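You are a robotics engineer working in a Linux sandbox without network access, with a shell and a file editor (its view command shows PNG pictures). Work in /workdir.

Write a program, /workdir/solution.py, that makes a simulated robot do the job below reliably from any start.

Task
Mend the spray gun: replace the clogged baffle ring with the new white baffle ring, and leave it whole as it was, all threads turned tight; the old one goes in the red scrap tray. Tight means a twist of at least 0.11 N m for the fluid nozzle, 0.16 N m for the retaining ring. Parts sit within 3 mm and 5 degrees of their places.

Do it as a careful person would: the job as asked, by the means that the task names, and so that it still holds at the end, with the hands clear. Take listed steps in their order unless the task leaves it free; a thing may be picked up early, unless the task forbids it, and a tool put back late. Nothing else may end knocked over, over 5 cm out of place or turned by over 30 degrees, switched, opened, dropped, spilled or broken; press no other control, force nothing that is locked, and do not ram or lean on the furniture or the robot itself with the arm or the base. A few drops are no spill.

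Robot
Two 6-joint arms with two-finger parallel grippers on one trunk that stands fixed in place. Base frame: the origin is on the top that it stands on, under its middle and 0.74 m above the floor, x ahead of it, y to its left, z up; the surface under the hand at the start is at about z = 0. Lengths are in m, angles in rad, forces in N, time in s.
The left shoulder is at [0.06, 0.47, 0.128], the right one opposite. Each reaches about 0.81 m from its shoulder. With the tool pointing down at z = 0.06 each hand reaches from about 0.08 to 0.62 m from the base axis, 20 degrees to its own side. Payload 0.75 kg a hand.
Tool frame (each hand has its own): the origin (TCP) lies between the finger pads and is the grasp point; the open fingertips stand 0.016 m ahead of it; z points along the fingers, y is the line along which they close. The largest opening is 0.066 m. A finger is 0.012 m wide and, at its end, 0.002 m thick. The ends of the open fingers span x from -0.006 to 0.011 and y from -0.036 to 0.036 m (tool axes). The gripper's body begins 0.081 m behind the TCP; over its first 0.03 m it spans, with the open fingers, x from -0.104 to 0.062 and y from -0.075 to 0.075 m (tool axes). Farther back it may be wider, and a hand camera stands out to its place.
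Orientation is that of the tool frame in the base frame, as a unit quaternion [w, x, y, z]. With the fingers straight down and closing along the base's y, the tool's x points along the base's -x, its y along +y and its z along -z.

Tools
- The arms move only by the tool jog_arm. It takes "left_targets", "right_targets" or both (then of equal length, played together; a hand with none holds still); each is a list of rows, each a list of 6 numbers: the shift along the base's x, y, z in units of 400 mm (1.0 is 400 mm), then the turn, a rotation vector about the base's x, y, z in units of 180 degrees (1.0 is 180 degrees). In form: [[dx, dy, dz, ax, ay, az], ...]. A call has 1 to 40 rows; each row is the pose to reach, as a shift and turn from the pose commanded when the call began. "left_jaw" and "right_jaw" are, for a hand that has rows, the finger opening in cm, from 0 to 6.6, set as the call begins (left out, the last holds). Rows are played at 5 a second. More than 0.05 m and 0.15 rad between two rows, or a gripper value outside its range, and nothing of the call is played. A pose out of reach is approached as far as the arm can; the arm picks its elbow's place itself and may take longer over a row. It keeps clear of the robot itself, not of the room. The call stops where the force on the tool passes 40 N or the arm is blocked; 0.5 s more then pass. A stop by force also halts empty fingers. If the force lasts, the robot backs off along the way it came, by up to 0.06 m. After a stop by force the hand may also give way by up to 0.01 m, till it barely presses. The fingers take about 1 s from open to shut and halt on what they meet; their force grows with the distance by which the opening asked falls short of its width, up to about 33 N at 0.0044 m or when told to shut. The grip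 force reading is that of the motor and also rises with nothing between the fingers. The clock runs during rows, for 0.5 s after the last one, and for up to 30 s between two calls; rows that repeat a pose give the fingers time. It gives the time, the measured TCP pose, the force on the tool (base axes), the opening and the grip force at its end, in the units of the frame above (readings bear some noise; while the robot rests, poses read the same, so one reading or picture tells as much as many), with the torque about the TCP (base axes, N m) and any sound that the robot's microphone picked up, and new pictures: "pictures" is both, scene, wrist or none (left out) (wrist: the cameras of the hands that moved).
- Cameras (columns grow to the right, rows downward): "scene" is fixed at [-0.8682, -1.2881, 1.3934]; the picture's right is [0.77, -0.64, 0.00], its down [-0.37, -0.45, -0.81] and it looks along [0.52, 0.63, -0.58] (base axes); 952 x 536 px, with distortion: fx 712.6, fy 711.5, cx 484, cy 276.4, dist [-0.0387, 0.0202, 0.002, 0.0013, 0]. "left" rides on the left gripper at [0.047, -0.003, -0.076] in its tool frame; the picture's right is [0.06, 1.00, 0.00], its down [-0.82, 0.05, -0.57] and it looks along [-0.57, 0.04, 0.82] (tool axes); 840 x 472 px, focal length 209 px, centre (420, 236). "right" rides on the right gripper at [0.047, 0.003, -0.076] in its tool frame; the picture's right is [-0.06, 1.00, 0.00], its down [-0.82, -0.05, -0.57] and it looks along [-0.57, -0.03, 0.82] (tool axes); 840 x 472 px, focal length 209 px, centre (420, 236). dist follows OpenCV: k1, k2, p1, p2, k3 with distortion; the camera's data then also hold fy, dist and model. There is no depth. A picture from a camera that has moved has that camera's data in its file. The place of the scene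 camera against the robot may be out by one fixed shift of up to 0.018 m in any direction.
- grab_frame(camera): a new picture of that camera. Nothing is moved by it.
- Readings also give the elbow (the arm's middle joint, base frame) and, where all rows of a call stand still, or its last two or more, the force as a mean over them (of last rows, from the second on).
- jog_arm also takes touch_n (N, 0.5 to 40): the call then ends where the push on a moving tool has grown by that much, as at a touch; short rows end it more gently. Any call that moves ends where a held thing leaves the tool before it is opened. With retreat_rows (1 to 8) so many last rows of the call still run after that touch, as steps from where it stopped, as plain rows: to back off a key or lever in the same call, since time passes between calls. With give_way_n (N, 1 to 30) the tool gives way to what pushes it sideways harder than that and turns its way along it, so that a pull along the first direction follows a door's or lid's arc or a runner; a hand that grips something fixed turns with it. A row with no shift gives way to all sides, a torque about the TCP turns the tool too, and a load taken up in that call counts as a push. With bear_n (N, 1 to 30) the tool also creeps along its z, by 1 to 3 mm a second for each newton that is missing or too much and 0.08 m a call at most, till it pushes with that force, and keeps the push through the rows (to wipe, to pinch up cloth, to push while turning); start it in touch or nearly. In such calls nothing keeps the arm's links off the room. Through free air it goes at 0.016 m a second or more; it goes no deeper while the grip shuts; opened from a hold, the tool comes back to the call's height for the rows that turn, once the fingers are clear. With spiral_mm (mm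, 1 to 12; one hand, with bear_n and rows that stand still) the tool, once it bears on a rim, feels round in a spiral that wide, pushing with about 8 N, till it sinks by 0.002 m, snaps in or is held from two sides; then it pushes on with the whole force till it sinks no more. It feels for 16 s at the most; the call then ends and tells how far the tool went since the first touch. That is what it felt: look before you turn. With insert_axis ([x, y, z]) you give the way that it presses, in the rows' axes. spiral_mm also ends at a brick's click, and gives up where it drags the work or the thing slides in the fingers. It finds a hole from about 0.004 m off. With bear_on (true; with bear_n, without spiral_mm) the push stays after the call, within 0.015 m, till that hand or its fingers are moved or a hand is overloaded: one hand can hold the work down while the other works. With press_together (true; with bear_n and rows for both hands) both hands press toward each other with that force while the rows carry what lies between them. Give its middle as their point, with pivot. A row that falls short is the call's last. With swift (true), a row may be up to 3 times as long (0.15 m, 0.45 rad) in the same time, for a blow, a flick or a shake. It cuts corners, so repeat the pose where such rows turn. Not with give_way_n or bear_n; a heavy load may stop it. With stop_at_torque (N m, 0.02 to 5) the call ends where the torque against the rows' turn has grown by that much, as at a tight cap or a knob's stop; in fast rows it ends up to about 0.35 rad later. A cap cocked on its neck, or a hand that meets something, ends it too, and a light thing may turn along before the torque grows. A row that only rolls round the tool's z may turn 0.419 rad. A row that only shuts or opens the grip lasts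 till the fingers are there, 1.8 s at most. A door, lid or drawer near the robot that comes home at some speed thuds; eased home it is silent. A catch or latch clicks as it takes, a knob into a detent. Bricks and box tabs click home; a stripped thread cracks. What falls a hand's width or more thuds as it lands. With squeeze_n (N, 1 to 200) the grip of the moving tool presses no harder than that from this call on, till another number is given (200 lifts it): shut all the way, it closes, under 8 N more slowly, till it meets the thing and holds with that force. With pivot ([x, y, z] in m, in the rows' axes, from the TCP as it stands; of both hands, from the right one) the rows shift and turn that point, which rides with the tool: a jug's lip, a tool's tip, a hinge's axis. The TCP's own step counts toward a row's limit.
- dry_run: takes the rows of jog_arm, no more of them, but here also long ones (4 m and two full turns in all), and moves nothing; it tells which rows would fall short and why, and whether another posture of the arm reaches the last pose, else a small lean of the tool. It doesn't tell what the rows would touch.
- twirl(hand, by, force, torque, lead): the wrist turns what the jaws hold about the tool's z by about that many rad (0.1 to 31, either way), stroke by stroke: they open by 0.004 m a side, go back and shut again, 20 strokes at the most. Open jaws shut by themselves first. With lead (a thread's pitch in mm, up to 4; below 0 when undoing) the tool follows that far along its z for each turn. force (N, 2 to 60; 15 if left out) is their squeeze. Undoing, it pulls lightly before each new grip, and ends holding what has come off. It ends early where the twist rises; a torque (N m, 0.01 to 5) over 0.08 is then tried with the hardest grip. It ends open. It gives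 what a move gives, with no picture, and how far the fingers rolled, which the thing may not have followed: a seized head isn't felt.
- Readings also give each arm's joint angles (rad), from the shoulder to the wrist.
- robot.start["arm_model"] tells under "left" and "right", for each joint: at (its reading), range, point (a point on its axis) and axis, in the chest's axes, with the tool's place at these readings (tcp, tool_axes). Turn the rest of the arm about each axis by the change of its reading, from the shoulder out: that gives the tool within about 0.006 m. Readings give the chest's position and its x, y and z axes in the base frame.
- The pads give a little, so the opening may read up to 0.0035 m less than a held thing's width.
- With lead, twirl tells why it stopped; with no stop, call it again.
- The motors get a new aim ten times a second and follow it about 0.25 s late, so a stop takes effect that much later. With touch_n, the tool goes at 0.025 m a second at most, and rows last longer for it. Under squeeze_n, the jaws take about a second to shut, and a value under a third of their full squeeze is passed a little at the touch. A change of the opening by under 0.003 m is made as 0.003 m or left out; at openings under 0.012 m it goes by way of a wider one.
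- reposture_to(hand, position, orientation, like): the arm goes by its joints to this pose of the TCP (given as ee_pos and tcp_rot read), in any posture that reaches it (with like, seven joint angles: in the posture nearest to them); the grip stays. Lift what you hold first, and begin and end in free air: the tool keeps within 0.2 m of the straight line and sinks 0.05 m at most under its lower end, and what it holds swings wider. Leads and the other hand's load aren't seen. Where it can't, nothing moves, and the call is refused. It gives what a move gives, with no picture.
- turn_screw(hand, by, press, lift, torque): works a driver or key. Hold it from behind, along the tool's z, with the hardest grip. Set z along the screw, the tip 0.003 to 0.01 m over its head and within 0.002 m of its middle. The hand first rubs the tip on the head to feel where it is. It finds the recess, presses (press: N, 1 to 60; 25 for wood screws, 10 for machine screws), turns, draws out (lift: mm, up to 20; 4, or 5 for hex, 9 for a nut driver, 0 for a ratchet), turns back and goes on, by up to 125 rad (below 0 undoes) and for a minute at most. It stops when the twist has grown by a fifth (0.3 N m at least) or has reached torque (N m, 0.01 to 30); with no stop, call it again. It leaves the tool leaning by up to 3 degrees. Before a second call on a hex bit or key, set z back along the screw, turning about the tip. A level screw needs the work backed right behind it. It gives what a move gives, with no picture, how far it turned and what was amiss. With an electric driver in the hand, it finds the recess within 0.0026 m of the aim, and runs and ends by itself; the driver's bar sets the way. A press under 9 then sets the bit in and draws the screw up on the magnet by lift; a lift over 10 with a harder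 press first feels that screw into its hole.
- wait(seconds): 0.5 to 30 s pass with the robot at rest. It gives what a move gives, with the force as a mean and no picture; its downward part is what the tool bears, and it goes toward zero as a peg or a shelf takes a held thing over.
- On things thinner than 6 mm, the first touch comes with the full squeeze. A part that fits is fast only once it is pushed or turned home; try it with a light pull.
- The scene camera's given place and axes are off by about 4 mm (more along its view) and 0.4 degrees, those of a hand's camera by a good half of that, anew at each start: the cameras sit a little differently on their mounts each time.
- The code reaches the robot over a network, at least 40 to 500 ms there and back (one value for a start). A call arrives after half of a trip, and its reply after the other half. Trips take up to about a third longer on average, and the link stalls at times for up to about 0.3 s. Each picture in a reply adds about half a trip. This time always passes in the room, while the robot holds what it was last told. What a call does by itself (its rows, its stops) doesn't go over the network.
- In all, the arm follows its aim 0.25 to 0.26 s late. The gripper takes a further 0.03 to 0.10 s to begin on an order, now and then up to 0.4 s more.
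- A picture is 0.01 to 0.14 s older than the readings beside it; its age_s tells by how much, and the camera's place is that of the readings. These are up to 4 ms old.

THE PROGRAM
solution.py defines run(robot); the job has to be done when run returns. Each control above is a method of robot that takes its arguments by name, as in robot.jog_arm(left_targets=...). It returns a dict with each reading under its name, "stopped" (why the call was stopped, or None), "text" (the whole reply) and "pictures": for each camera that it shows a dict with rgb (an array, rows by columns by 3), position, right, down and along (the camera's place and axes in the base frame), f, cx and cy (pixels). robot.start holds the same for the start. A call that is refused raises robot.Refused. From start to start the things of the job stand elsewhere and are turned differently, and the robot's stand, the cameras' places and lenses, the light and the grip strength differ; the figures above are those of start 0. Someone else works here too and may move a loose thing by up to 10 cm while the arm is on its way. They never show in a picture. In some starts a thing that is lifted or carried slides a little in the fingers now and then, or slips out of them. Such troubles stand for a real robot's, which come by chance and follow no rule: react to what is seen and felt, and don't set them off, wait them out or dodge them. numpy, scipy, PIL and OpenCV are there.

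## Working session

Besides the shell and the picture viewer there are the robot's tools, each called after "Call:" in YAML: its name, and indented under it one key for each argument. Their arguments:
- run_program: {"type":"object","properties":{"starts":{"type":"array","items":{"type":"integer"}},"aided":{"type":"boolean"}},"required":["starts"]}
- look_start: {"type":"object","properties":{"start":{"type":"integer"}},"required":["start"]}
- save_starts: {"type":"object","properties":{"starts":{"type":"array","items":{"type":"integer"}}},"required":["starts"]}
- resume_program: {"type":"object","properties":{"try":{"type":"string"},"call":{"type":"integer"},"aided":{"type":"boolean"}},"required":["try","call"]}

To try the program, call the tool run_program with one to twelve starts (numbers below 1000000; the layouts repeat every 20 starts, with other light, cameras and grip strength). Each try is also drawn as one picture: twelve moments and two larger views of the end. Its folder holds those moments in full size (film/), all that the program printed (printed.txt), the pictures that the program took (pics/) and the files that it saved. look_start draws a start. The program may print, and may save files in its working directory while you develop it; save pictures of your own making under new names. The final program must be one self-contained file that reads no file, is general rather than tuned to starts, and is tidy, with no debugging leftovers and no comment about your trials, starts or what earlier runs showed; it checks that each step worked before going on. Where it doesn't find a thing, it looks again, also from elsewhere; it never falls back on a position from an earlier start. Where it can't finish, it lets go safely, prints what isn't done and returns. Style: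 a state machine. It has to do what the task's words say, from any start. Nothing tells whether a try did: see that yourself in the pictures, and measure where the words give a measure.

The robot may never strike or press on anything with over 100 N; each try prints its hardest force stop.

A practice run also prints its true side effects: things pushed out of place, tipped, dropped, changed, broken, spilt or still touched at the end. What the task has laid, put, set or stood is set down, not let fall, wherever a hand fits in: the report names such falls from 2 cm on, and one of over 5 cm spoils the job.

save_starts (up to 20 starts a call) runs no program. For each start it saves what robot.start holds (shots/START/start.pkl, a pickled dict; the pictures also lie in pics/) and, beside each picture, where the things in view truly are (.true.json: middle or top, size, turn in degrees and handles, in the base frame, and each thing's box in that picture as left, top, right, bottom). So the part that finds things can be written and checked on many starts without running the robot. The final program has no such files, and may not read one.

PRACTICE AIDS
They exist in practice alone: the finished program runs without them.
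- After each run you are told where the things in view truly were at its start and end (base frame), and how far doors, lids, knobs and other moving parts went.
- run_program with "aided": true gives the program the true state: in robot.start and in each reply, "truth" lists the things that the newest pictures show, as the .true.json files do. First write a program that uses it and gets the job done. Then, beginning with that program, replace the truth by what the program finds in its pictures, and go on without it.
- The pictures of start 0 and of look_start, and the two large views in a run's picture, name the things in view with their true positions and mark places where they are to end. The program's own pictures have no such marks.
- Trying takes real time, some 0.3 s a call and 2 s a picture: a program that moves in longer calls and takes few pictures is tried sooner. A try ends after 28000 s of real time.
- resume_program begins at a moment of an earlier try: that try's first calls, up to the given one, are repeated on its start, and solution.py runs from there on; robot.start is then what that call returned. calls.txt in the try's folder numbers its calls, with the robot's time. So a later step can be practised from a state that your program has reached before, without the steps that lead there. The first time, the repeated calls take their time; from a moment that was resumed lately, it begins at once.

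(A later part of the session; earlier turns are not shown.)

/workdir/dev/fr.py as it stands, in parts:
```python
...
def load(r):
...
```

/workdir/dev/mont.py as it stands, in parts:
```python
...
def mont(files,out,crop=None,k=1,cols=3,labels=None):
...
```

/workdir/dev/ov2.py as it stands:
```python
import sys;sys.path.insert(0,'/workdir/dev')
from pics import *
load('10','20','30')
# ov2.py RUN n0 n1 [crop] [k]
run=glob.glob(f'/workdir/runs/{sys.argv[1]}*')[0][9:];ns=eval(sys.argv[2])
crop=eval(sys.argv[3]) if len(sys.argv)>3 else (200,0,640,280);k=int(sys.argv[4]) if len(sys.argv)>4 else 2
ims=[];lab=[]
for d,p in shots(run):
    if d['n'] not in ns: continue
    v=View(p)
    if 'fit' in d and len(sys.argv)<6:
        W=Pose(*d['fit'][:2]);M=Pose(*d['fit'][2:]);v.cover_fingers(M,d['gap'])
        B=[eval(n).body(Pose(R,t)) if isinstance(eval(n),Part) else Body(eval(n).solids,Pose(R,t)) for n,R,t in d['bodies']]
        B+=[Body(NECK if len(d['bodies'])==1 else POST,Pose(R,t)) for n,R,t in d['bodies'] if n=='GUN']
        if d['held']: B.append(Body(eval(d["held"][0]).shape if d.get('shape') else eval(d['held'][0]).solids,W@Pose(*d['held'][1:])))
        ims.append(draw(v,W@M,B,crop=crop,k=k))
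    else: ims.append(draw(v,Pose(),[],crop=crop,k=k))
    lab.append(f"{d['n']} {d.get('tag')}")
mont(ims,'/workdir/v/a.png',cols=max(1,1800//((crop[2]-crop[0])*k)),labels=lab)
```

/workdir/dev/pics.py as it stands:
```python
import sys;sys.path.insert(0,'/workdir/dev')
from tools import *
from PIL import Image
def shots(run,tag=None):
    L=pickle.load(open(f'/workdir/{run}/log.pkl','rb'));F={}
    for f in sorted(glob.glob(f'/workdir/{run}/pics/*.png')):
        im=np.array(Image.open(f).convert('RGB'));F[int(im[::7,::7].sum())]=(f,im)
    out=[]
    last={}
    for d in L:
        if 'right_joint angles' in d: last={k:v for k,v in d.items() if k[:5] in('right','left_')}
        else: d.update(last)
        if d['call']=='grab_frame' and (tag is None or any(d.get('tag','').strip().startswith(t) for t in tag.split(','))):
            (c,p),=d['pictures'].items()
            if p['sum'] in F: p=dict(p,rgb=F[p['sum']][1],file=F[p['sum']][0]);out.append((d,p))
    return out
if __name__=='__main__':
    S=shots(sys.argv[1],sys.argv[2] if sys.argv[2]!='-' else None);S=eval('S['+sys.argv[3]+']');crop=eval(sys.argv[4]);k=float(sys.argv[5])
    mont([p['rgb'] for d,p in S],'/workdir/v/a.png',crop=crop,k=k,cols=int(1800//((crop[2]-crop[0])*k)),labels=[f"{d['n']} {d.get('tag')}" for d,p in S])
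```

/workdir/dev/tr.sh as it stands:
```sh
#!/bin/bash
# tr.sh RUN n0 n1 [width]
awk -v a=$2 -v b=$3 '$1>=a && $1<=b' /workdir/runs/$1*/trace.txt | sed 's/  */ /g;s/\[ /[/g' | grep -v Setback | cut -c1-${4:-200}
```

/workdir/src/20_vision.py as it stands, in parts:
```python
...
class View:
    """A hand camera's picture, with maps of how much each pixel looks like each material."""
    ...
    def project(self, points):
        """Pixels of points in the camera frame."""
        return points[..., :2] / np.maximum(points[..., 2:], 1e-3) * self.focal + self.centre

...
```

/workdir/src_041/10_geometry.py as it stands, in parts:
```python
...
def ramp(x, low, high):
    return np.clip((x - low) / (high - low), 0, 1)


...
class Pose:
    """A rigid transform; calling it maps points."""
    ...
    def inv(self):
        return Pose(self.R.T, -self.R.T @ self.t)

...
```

```bash
cd /workdir && dev/tr.sh 046_start2010 484 641 230 | sed 's/sight parts board True .* rel/sight rel/;s/BOA[0-9/]* //'; python3 dev/ov2.py 046_start2010 '[508,515,517,519,522,530,547,553,555,560,569,585,590,597,605,621,626,633,641]' '(320,90,520,270)' 2
```

```text
 488 r look16 True rel[148.4 -179.9 80.8] h68 NOZ22/38 | nozzle[146.1 -159.7 9.8] true [143. -181.] z-2 y-15 t90
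 490 r look8 True rel[144.2 -170.2 41.2] h78 NOZ14/35 | nozzle[146.3 -160.9 9.8] true [143. -181.] z-2 y-15 t90
 494 r look8 False rel[145.2 -171.9 30.3] h84 NOZ11/33 | nozzle[146.3 -160.9 9.8] true [143. -181.] z-2 y-15 t90
 495 r look16 True rel[144.9 -173.5 31.5] h84 NOZ18/34 | nozzle[145.3 -161.8 9.8] true [143. -181.] z-2 y-15 t90
 502 r look8 True rel[142.5 -173.2 24.5] h79 NOZ20/33 | nozzle[148.5 -155.8 9.8] true [143. -181.] z-2 y-15 t90
 509 grip fluid nozzle 17.0
 515 r sight rel[-28.8 11.6 197.1] h44 | held[-29.7 12.3 181.7] tl[25.1 -41.4] in[-1.1 0. 15.5] 0/0 true [214. -323.] z180 y18 t59
 517 r look16 rel[-27.7 10.7 85.2] h44 | held[-23.1 2.7 72.3] tl[10.9 -14.8] in[-1. -0.3 15.8] 12/28 true [217. -322.] z79 y29 t22
 518 r look16 True rel[-26.1 10.7 85.1] h44 CAP95/116 | held[-21.7 2.8 72.1] tl[11.2 -14.8] in[-1. -0.3 15.8] 12/28 true [217. -322.] z79 y29 t22 | cap[33.6 -12.2 8. ] y84.3 true [220. -375.] z8 y-166 t0
 519 r look16 True rel[-27.4 10.8 85.2] h44 RIN75/96 | held[-22.9 2.8 72.3] tl[10.9 -14.8] in[-1. -0.3 15.8] 12/28 true [217. -322.] z79 y29 t22 | ring[81.5 1.5 7.8] true [248. -417.] z8 y-163 t0
 520 r look16 False rel[-27. 10.8 85.1] h44 | held[-22.6 2.9 72.2] tl[11. -14.8] in[-1. -0.3 15.8] 12/28 true [217. -322.] z79 y29 t22 | ring[-75.9 20. 14.4] y-0.0 true [220. -262.] z14 y-73 t0
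 522 r look8 rel[-26.2 10. 38.6] h45 | held[-21.3 2.3 25.7] tl[10.2 -15.3] in[-1. -0.3 15.8] 12/28 true [216. -323.] z33 y31 t21
 525 r look3 rel[-26.7 10.9 26.7] h45 | held[-21.7 3.1 13.9] tl[10. -14.9] in[-1. -0.3 15.8] 12/28 true [217. -322.] z22 y31 t21
 529 r look16 rel[-25.3 9.3 62.6] h45 BOA44/44
 530 r spot fluid nozzle True [210.8 -333. 19.3] t119 a-78 true [210. -339.] z-1 y-46 t120 rel[-25.3 9.3 62.6] h45 NOZ22/54
 531 r look16 True rel[-25. 9.4 62.6] h45 NOZ43/60 | nozzle[-15.2 -10.7 23.3] true [210. -339.] z-1 y-46 t120
 534 r sight rel[-4.7 -11.8 199.4] h-76 
 537 r look16 True rel[-2.7 -11.7 89.3] h-78 NOZ37/61 | nozzle[-14.9 -10.5 23.3] true [210. -339.] z-1 y-46 t120
 539 r look8 True rel[-2.4 -11.5 51.5] h-78 NOZ32/60 | nozzle[-15.3 -10.6 23.3] true [210. -339.] z-1 y-46 t120
 541 r look8 True rel[-3.4 -11. 40.9] h-76 NOZ37/59 | nozzle[-15.6 -10.6 23.3] true [210. -339.] z-1 y-46 t120
 543 r look8 True rel[-2.8 -11. 29.4] h-77 NOZ36/61 | nozzle[-15.7 -11.3 23.5] true [210. -339.] z-1 y-46 t120
 548 grip fluid nozzle 18.5
 553 r sight rel[-22.1 -4.8 198.9] h-29 | held[-30.1 -13.3 191.6] tl[37.3 38.8] in[11.5 0. 7.5] 40/45 true [213. -319.] z171 y17 t108
 555 r look16 rel[-17.2 1. 87.8] h-31 | held[-24.3 -6.3 78.6] tl[40.4 39.6] in[11.6 0.1 7.3] 42/46 true [221. -324.] z62 y40 t96
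 556 r look16 True rel[-17.2 1.4 87.9] h-31 CAP47/66 | held[-24.3 -5.9 78.8] tl[40.4 39.6] in[11.7 0.1 7.3] 41/46 true [221. -324.] z62 y40 t96 | cap[33.6 -12. 8. ] y85.7 true [220. -375.] z8 y-166 t0
 557 r look16 False rel[-17.2 1.1 87.9] h-31 | held[-24.3 -6.2 78.6] tl[40.3 39.7] in[11.6 0. 7.4] 42/45 true [221. -324.] z62 y40 t96 | ring[81.5 1.5 7.8] true [248. -417.] z8 y-163 t0
 558 r look16 True rel[-17.2 0.6 87.7] h-31 NEW113/113 | held[-24.3 -6.7 78.4] tl[40.3 39.7] in[11.6 0. 7.4] 42/45 true [221. -324.] z62 y40 t96 | ring[-75.2 20.3 14.4] y-0.0 true [220. -262.] z14 y-73 t0
 560 r look8 rel[-22.2 -1.6 45. ] h-32 | held[-23.9 -4.1 31.6] tl[36.5 36.2] in[11.6 0. 7.3] 41/46 true [223. -326.] z20 y119 t61
 563 r look3 rel[-23.5 -3.1 32.7] h-31 | held[-25.4 -5. 19.2] tl[36.7 36.2] in[11.4 0.1 7.7] 31/45 true [221. -325.] z8 y123 t61
 568 r look16 rel[-23. -0.2 78.5] h-29 BOA51/51
 569 r spot fluid nozzle True [231.4 -326.5 19.3] t119 a-38 true [233. -329.] z-2 y9 t120 rel[-23. -0.2 78.5] h-29 NOZ11/37
 570 r look16 True rel[-23.1 -0.5 78.4] h-29 NOZ39/57 | nozzle[-15.7 6. 23.2] true [233. -329.] z-2 y9 t120
 572 r sight rel[-14.5 6.7 198.1] h141 
 575 r look16 True rel[-12.4 3.7 87.1] h140 NOZ46/63 | nozzle[-16. 6.1 23.2] true [233. -329.] z-2 y9 t120
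 577 r look8 True rel[-15.1 5.7 50.5] h141 NOZ37/63 | nozzle[-15.8 5.6 23.1] true [233. -329.] z-2 y9 t120
 580 r look8 True rel[-15.7 5.1 37.8] h145 NOZ41/63 | nozzle[-15.5 5.3 23. ] true [233. -329.] z-2 y9 t120
 585 r look8 True rel[-16.5 5.4 28. ] h144 NOZ38/62 | nozzle[-15.6 5.5 23. ] true [233. -329.] z-2 y9 t120
 586 grip fluid nozzle 18.5
 590 r sight rel[-28.7 7.8 199.5] h46 | held[-30. 9.6 193.9] tl[16. -28.] in[-2.1 -0.1 5.6] 38/45 true [218. -314.] z165 y-107 t145
 592 r look16 rel[-24.5 8.1 87.1] h44 | held[-23.6 6.6 81.9] tl[26.5 -48.2] in[-1.9 -0.1 5.1] 36/45 true [214. -324.] z63 y-77 t105
 593 r look16 True rel[-22.7 8.1 86.9] h44 CAP93/106 | held[-21.9 6.6 81.8] tl[26.3 -48.3] in[-1.8 -0.1 5. ] 37/45 true [214. -324.] z63 y-77 t105 | cap[33.8 -12.3 8. ] y86.4 true [220. -375.] z8 y-166 t0
 594 r look16 True rel[-24.9 8.3 87.1] h44 RIN77/96 | held[-24. 6.8 82.1] tl[26.6 -48.1] in[-1.8 -0.1 5. ] 38/46 true [214. -324.] z63 y-77 t105 | ring[81.4 1.5 7.8] true [248. -417.] z8 y-163 t0
 595 r look16 False rel[-23.7 8.4 87. ] h44 | held[-22.9 6.8 82. ] tl[26.4 -48.2] in[-1.8 -0.1 5. ] 38/46 true [214. -324.] z63 y-77 t105 | ring[-75.2 20.3 14.4] y-0.0 true [220. -262.] z14 y-73 t0
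 597 r look8 rel[-24.5 7.8 40.7] h45 | held[-23.3 6.2 35. ] tl[28.2 -47.5] in[-2.1 -0.1 5.6] 35/46 true [213. -324.] z17 y-78 t105
 600 r look3 rel[-24.9 9.6 28.6] h45 | held[-23.6 7.9 22.1] tl[29. -47.1] in[-2.4 -0.2 6.3] 33/46 true [215. -323.] z5 y-77 t105
 604 r look16 rel[-25.2 8.6 66. ] h45 BOA43/43
 605 r spot fluid nozzle True [219.5 -316. 17.8] t90 a-129 true [216. -322.] z5 y-41 t90 rel[-25.2 8.6 66. ] h45 NOZ16/64
 606 r look16 True rel[-25.6 8.6 66.2] h45 NOZ20/40 | nozzle[-28.7 8.8 17.7] true [216. -322.] z5 y-41 t90
 608 r sight rel[-24.4 4.6 200.2] h56 
 611 r look16 True rel[-24.3 4.9 88.6] h54 NOZ28/41 | nozzle[-28. 9.7 17.6] true [216. -322.] z5 y-41 t90
 613 r look8 True rel[-24.4 5.3 50.7] h52 NOZ21/41 | nozzle[-26.3 11.7 17.6] true [216. -322.] z5 y-41 t90
 615 r look8 True rel[-23.2 7. 38.4] h47 NOZ19/40 | nozzle[-28.2 10.4 17.5] true [216. -322.] z5 y-41 t90
 618 r look8 True rel[-25.7 5.9 29. ] h44 NOZ20/39 | nozzle[-28.6 10.1 17.5] true [216. -322.] z5 y-41 t90
 622 grip fluid nozzle 18.2
 626 r sight rel[-26.4 7. 200.4] h46 | held[-29.2 11.5 189. ] tl[29.8 -48.9] in[-5.3 0. 11.4] 0/0 true [216. -320.] z176 y-46 t91
 628 r look16 rel[-24.1 8.3 89.4] h43 | held[-22.9 5.5 77.2] tl[22.9 -39. ] in[-5.3 0. 11.4] 0/0 true [213. -325.] z68 y20 t52
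 629 r look16 True rel[-22.2 8.4 89.2] h43 CAP87/104 | held[-21.2 5.5 77. ] tl[23. -39.] in[-5.3 0. 11.4] 0/0 true [213. -325.] z68 y20 t52 | cap[33.8 -12.3 8. ] y86.6 true [220. -375.] z8 y-166 t0
 630 r look16 True rel[-24.5 8.4 89.4] h43 RIN78/96 | held[-22.6 5.3 76.6] tl[22.8 -39.4] in[-5.2 -0.5 12.3] 17/41 true [213. -325.] z68 y20 t52 | ring[81.4 1.4 7.8] true [248. -417.] z8 y-163 t0
 631 r look16 False rel[-23.2 8.7 89.1] h43 | held[-20.8 5.8 76.7] tl[22. -39.8] in[-4.9 -1.1 12. ] 20/36 true [213. -325.] z68 y20 t52 | ring[-75.2 20.3 14.4] y-0.0 true [220. -262.] z14 y-73 t0
 633 r look8 rel[-26.3 8.7 41.9] h45 | held[-23.2 6. 29.5] tl[21.7 -39.8] in[-4.9 -1.3 12. ] 23/35 true [213. -323.] z21 y24 t52
 636 r look3 rel[-26.6 8.9 31.6] h45 | held[-23.6 6.2 19.2] tl[21.8 -39.2] in[-5. -1.2 12. ] 22/35 true [213. -323.] z11 y24 t51
 640 r look16 rel[-27.1 8.9 65.6] h45 BOA44/44
 641 r spot fluid nozzle True [206.6 -330.9 16. ] t0 a0 true [203. -335.] z-2 y-95 t120 rel[-27.1 8.9 65.6] h45 NOZ13/45
```

View /workdir/v/a.png

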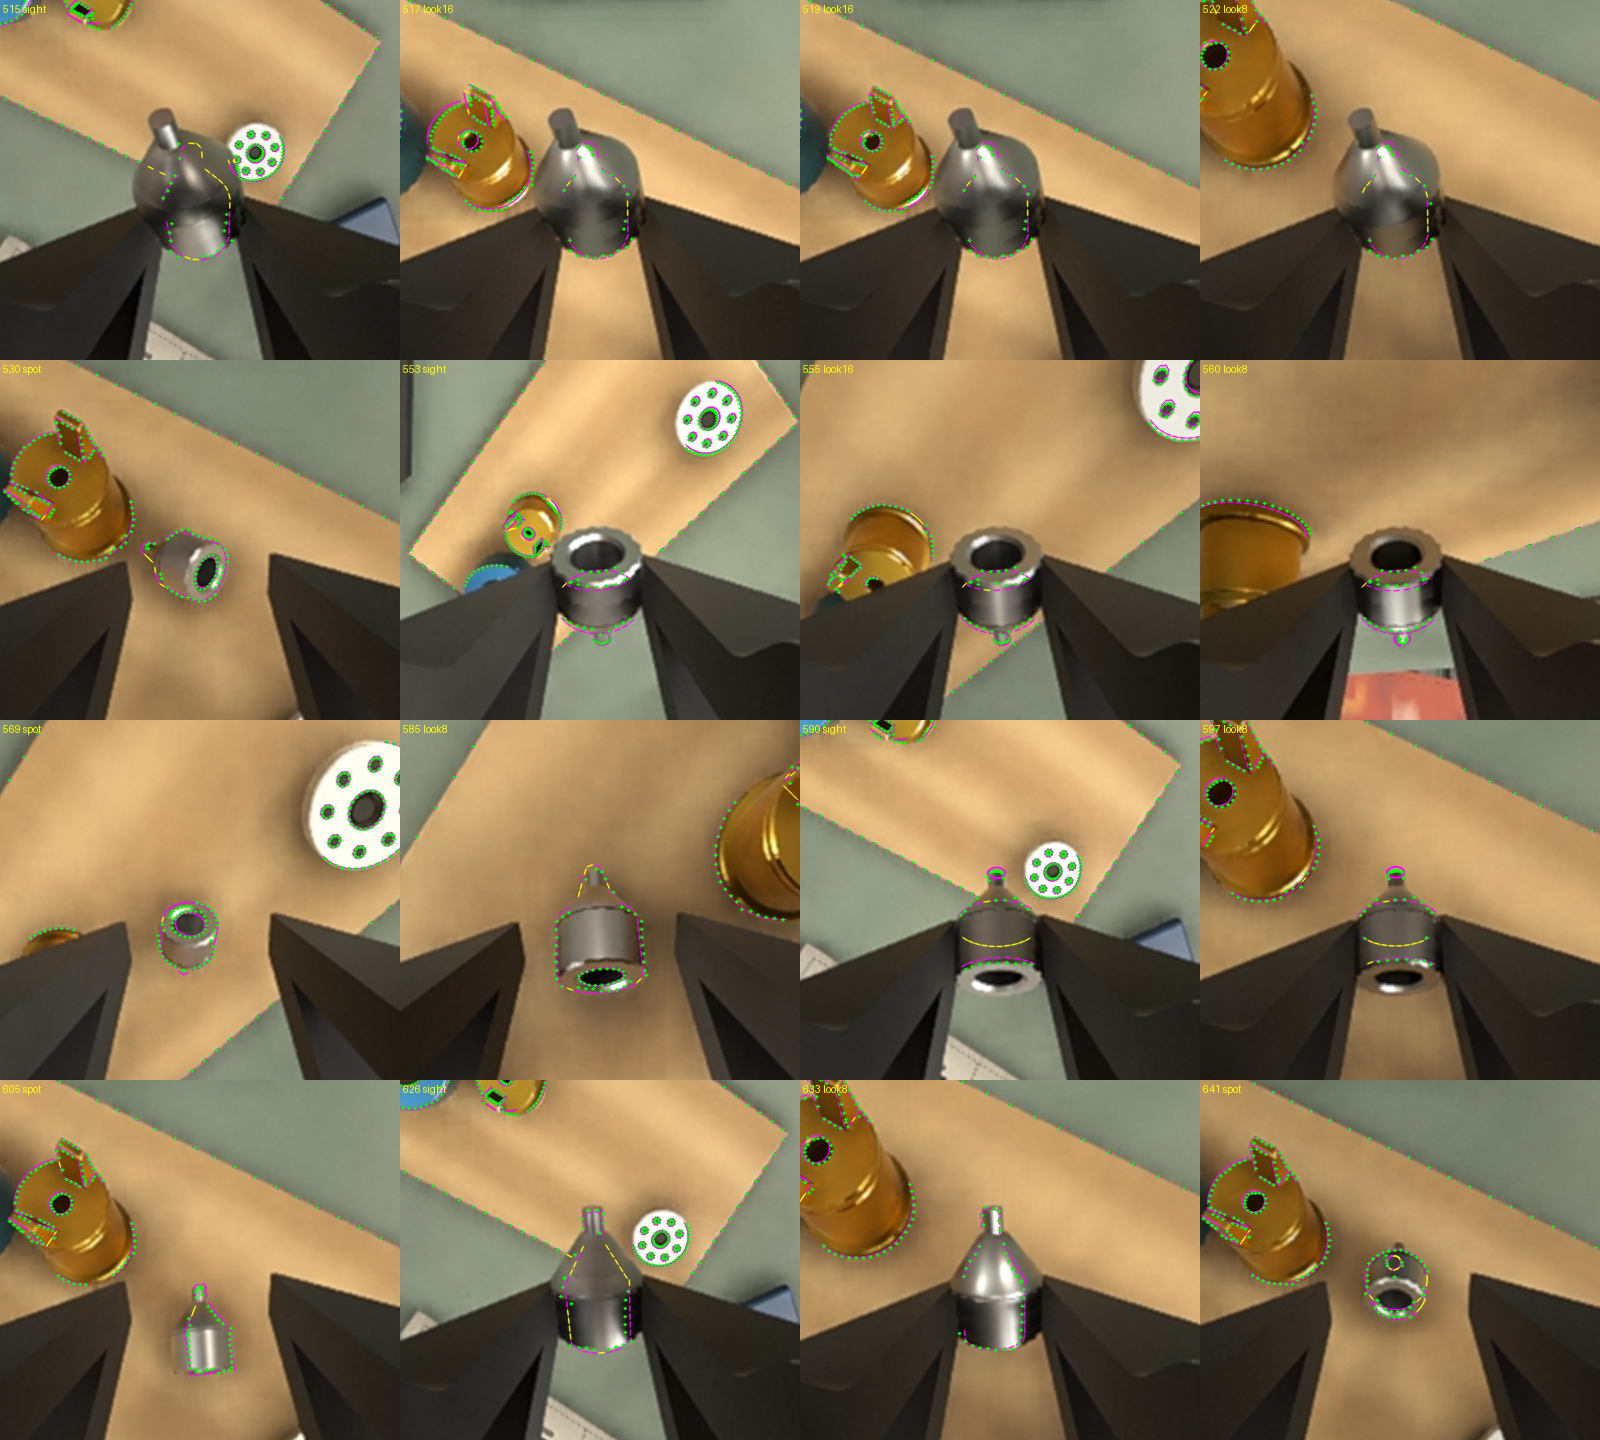

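```bash
cd /workdir && cat > dev/t11.py <<'E'
# t11.py PART RUN n... : crops around the true place
import sys;sys.path.insert(0,'/workdir/dev')
from pics import *
load('10','20','30')
name=sys.argv[1];ims=[];lab=[]
for spec in sys.argv[2:]:
    r,ns=spec.split(':');ns=eval('['+ns+']');run=glob.glob(f'/workdir/runs/{r}*')[0][9:];T={}
    for d,p in shots(run):
        T.update({t['name']:t for t in d.get('truth') or [] if 'centre' in t})
        if d['n'] in ns and 'fit' in d:
            v=View(p);c=Pose(*d['fit'][:2])@Pose(*d['fit'][2:]);t=T[name];q=c.inv()(t['centre']);u=v.project(q);h=int(0.032/q[2]*209)
            im=cv2.getRectSubPix(v.rgb,(2*h,2*h),tuple(map(float,u)));ims.append(cv2.resize(im,(256,256),interpolation=cv2.INTER_CUBIC));lab.append(f"{d['n']} t{t['tilt']} d{q[2]*1000:.0f}")
mont(ims,'/workdir/v/a.png',cols=7,labels=lab)
E
python3 dev/t11.py 'fluid nozzle' 046_start2010:262,267,273,278,283,307,312,317,322,328,476,481,488,490,494,502,605,611,615,618,641
```

```text
(no output)
```

View /workdir/v/a.png

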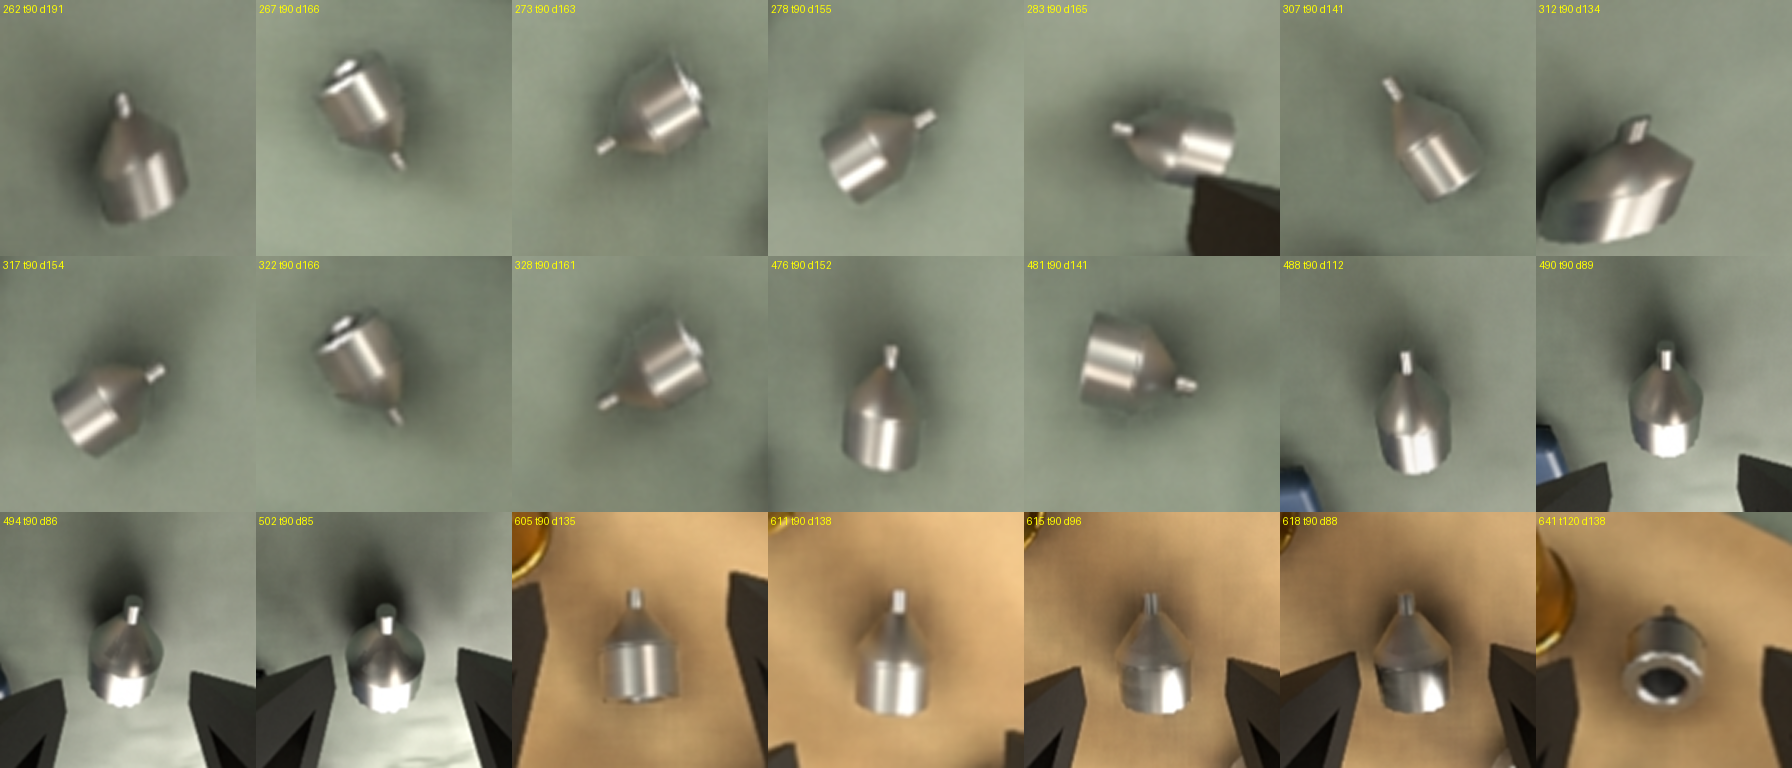

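```bash
cd /workdir && cat > dev/t12.py <<'E'
# t12.py PART RUN:n,... : crops with the oddness map
import sys;sys.path.insert(0,'/workdir/dev')
from pics import *
load('10','20','30')
name=sys.argv[1];ims=[];lab=[]
def odd(v):
    small=cv2.resize(np.clip(np.dstack([v.red,v.blue,v.blue])*120+128,0,255).astype(np.uint8),None,fx=.25,fy=.25,interpolation=cv2.INTER_AREA)
    g=(cv2.resize(cv2.medianBlur(small,23),tuple(v.size)).astype(np.float32)-128)/120
    d=np.hypot(v.red-g[...,0],v.blue-g[...,1]);return ramp(d/(0.06+0.5*np.hypot(g[...,0],g[...,1])),0.3,0.9)*ramp(v.image.max(axis=2),25,70)
for spec in sys.argv[2:]:
    r,ns=spec.split(':');ns=eval('['+ns+']');run=glob.glob(f'/workdir/runs/{r}*')[0][9:];T={}
    for d,p in shots(run):
        T.update({t['name']:t for t in d.get('truth') or [] if 'centre' in t})
        if d['n'] in ns and 'fit' in d:
            v=View(p);c=Pose(*d['fit'][:2])@Pose(*d['fit'][2:]);t=T[name];q=c.inv()(t['centre']);u=v.project(q);h=int(0.03/q[2]*209)
            for im in (v.rgb,np.dstack([(odd(v)*255).astype(np.uint8)]*3)):
                im=cv2.getRectSubPix(im,(2*h,2*h),tuple(map(float,u)));ims.append(cv2.resize(im,(150,150),interpolation=cv2.INTER_CUBIC));lab.append(f"{d['n']} t{t['tilt']}")
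mont(ims,'/workdir/v/a.png',cols=12,labels=lab)
E
grep -l "spot fluid nozzle" runs/*/trace.txt | while read f; do echo $f $(grep -E "(spot fluid nozzle|\| nozzle\[).*true" $f | grep -vE "z1[45][0-9] " | awk '{printf "%s:",$1; for(i=1;i<=NF;i++) if($i ~ /^t[0-9]+$/) t=$i; printf "%s ", t}'); done | cut -c1-420
```

```text
runs/035_start5/trace.txt 373:t0 374:t15
runs/037_start3/trace.txt 284:t0 288:t0 290:t0 294:t0 313:t120 318:t120 323:t120 330:t120 331:t120 334:t120 337:t120 354:t120 355:t120 358:t120 360:t120 363:t120 364:t120 383:t119 384:t119 387:t119 391:t119 397:t119 414:t119 415:t119 417:t119 420:t119 423:t119
runs/038_start0/trace.txt 264:t0 374:t0 376:t0 378:t0 385:t0 432:t0 433:t0 438:t0 440:t0 447:t0 449:t0
runs/039_start13/trace.txt 251:t0 363:t0 365:t0 367:t0 373:t0 389:t119 394:t119 399:t119 405:t119 407:t119 410:t119 414:t119 439:t0 440:t0 446:t0 448:t0 450:t0 457:t0
runs/039_start14/trace.txt 278:t0 387:t0 388:t0 398:t0 403:t0 409:t0 412:t0 414:t0 418:t0
runs/043_start1021/trace.txt
runs/044_start1021/trace.txt
runs/045_start1021/trace.txt 451:t0
runs/046_start2002/trace.txt 269:t0 373:t0 375:t0 377:t0 379:t0 399:t0 404:t0 410:t0 413:t0 415:t0 419:t0
runs/046_start2008/trace.txt 282:t0 287:t0 292:t0 297:t0 302:t0 308:t0
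runs/046_start2010/trace.txt 262:t90 267:t90 273:t90 278:t90 283:t90 288:t90 293:t90 297:t90 307:t90 312:t90 317:t90 322:t90 328:t90 338:t90 343:t90 355:t90 360:t90 365:t90 370:t90 375:t90 380:t90 385:t90 390:t90 395:t90 400:t90 405:t90 410:t90 431:t90 434:t90 438:t90 444:t90 457:t90 458:t90 472:t90 476:t90 481:t90 488:t90 490:t90 494:t90 495:t90 502:t90 530:t120 531:t120 537:t120 539:t120 541:t120 543:t120 569:t120 
```

```bash
cd /workdir && python3 dev/t12.py 'fluid nozzle' 046_start2010:262,267,273,278,307,481,488,494,502,605,615,641,530,569,585 037_start3:284,294,313,318,323,337,354,363,383,397,423 039_start13:363,373,389,394,407,414,439 046_start2002:399,404,419 038_start0:374,385,432 039_start14:387,398,418
```

```text
(no output)
```

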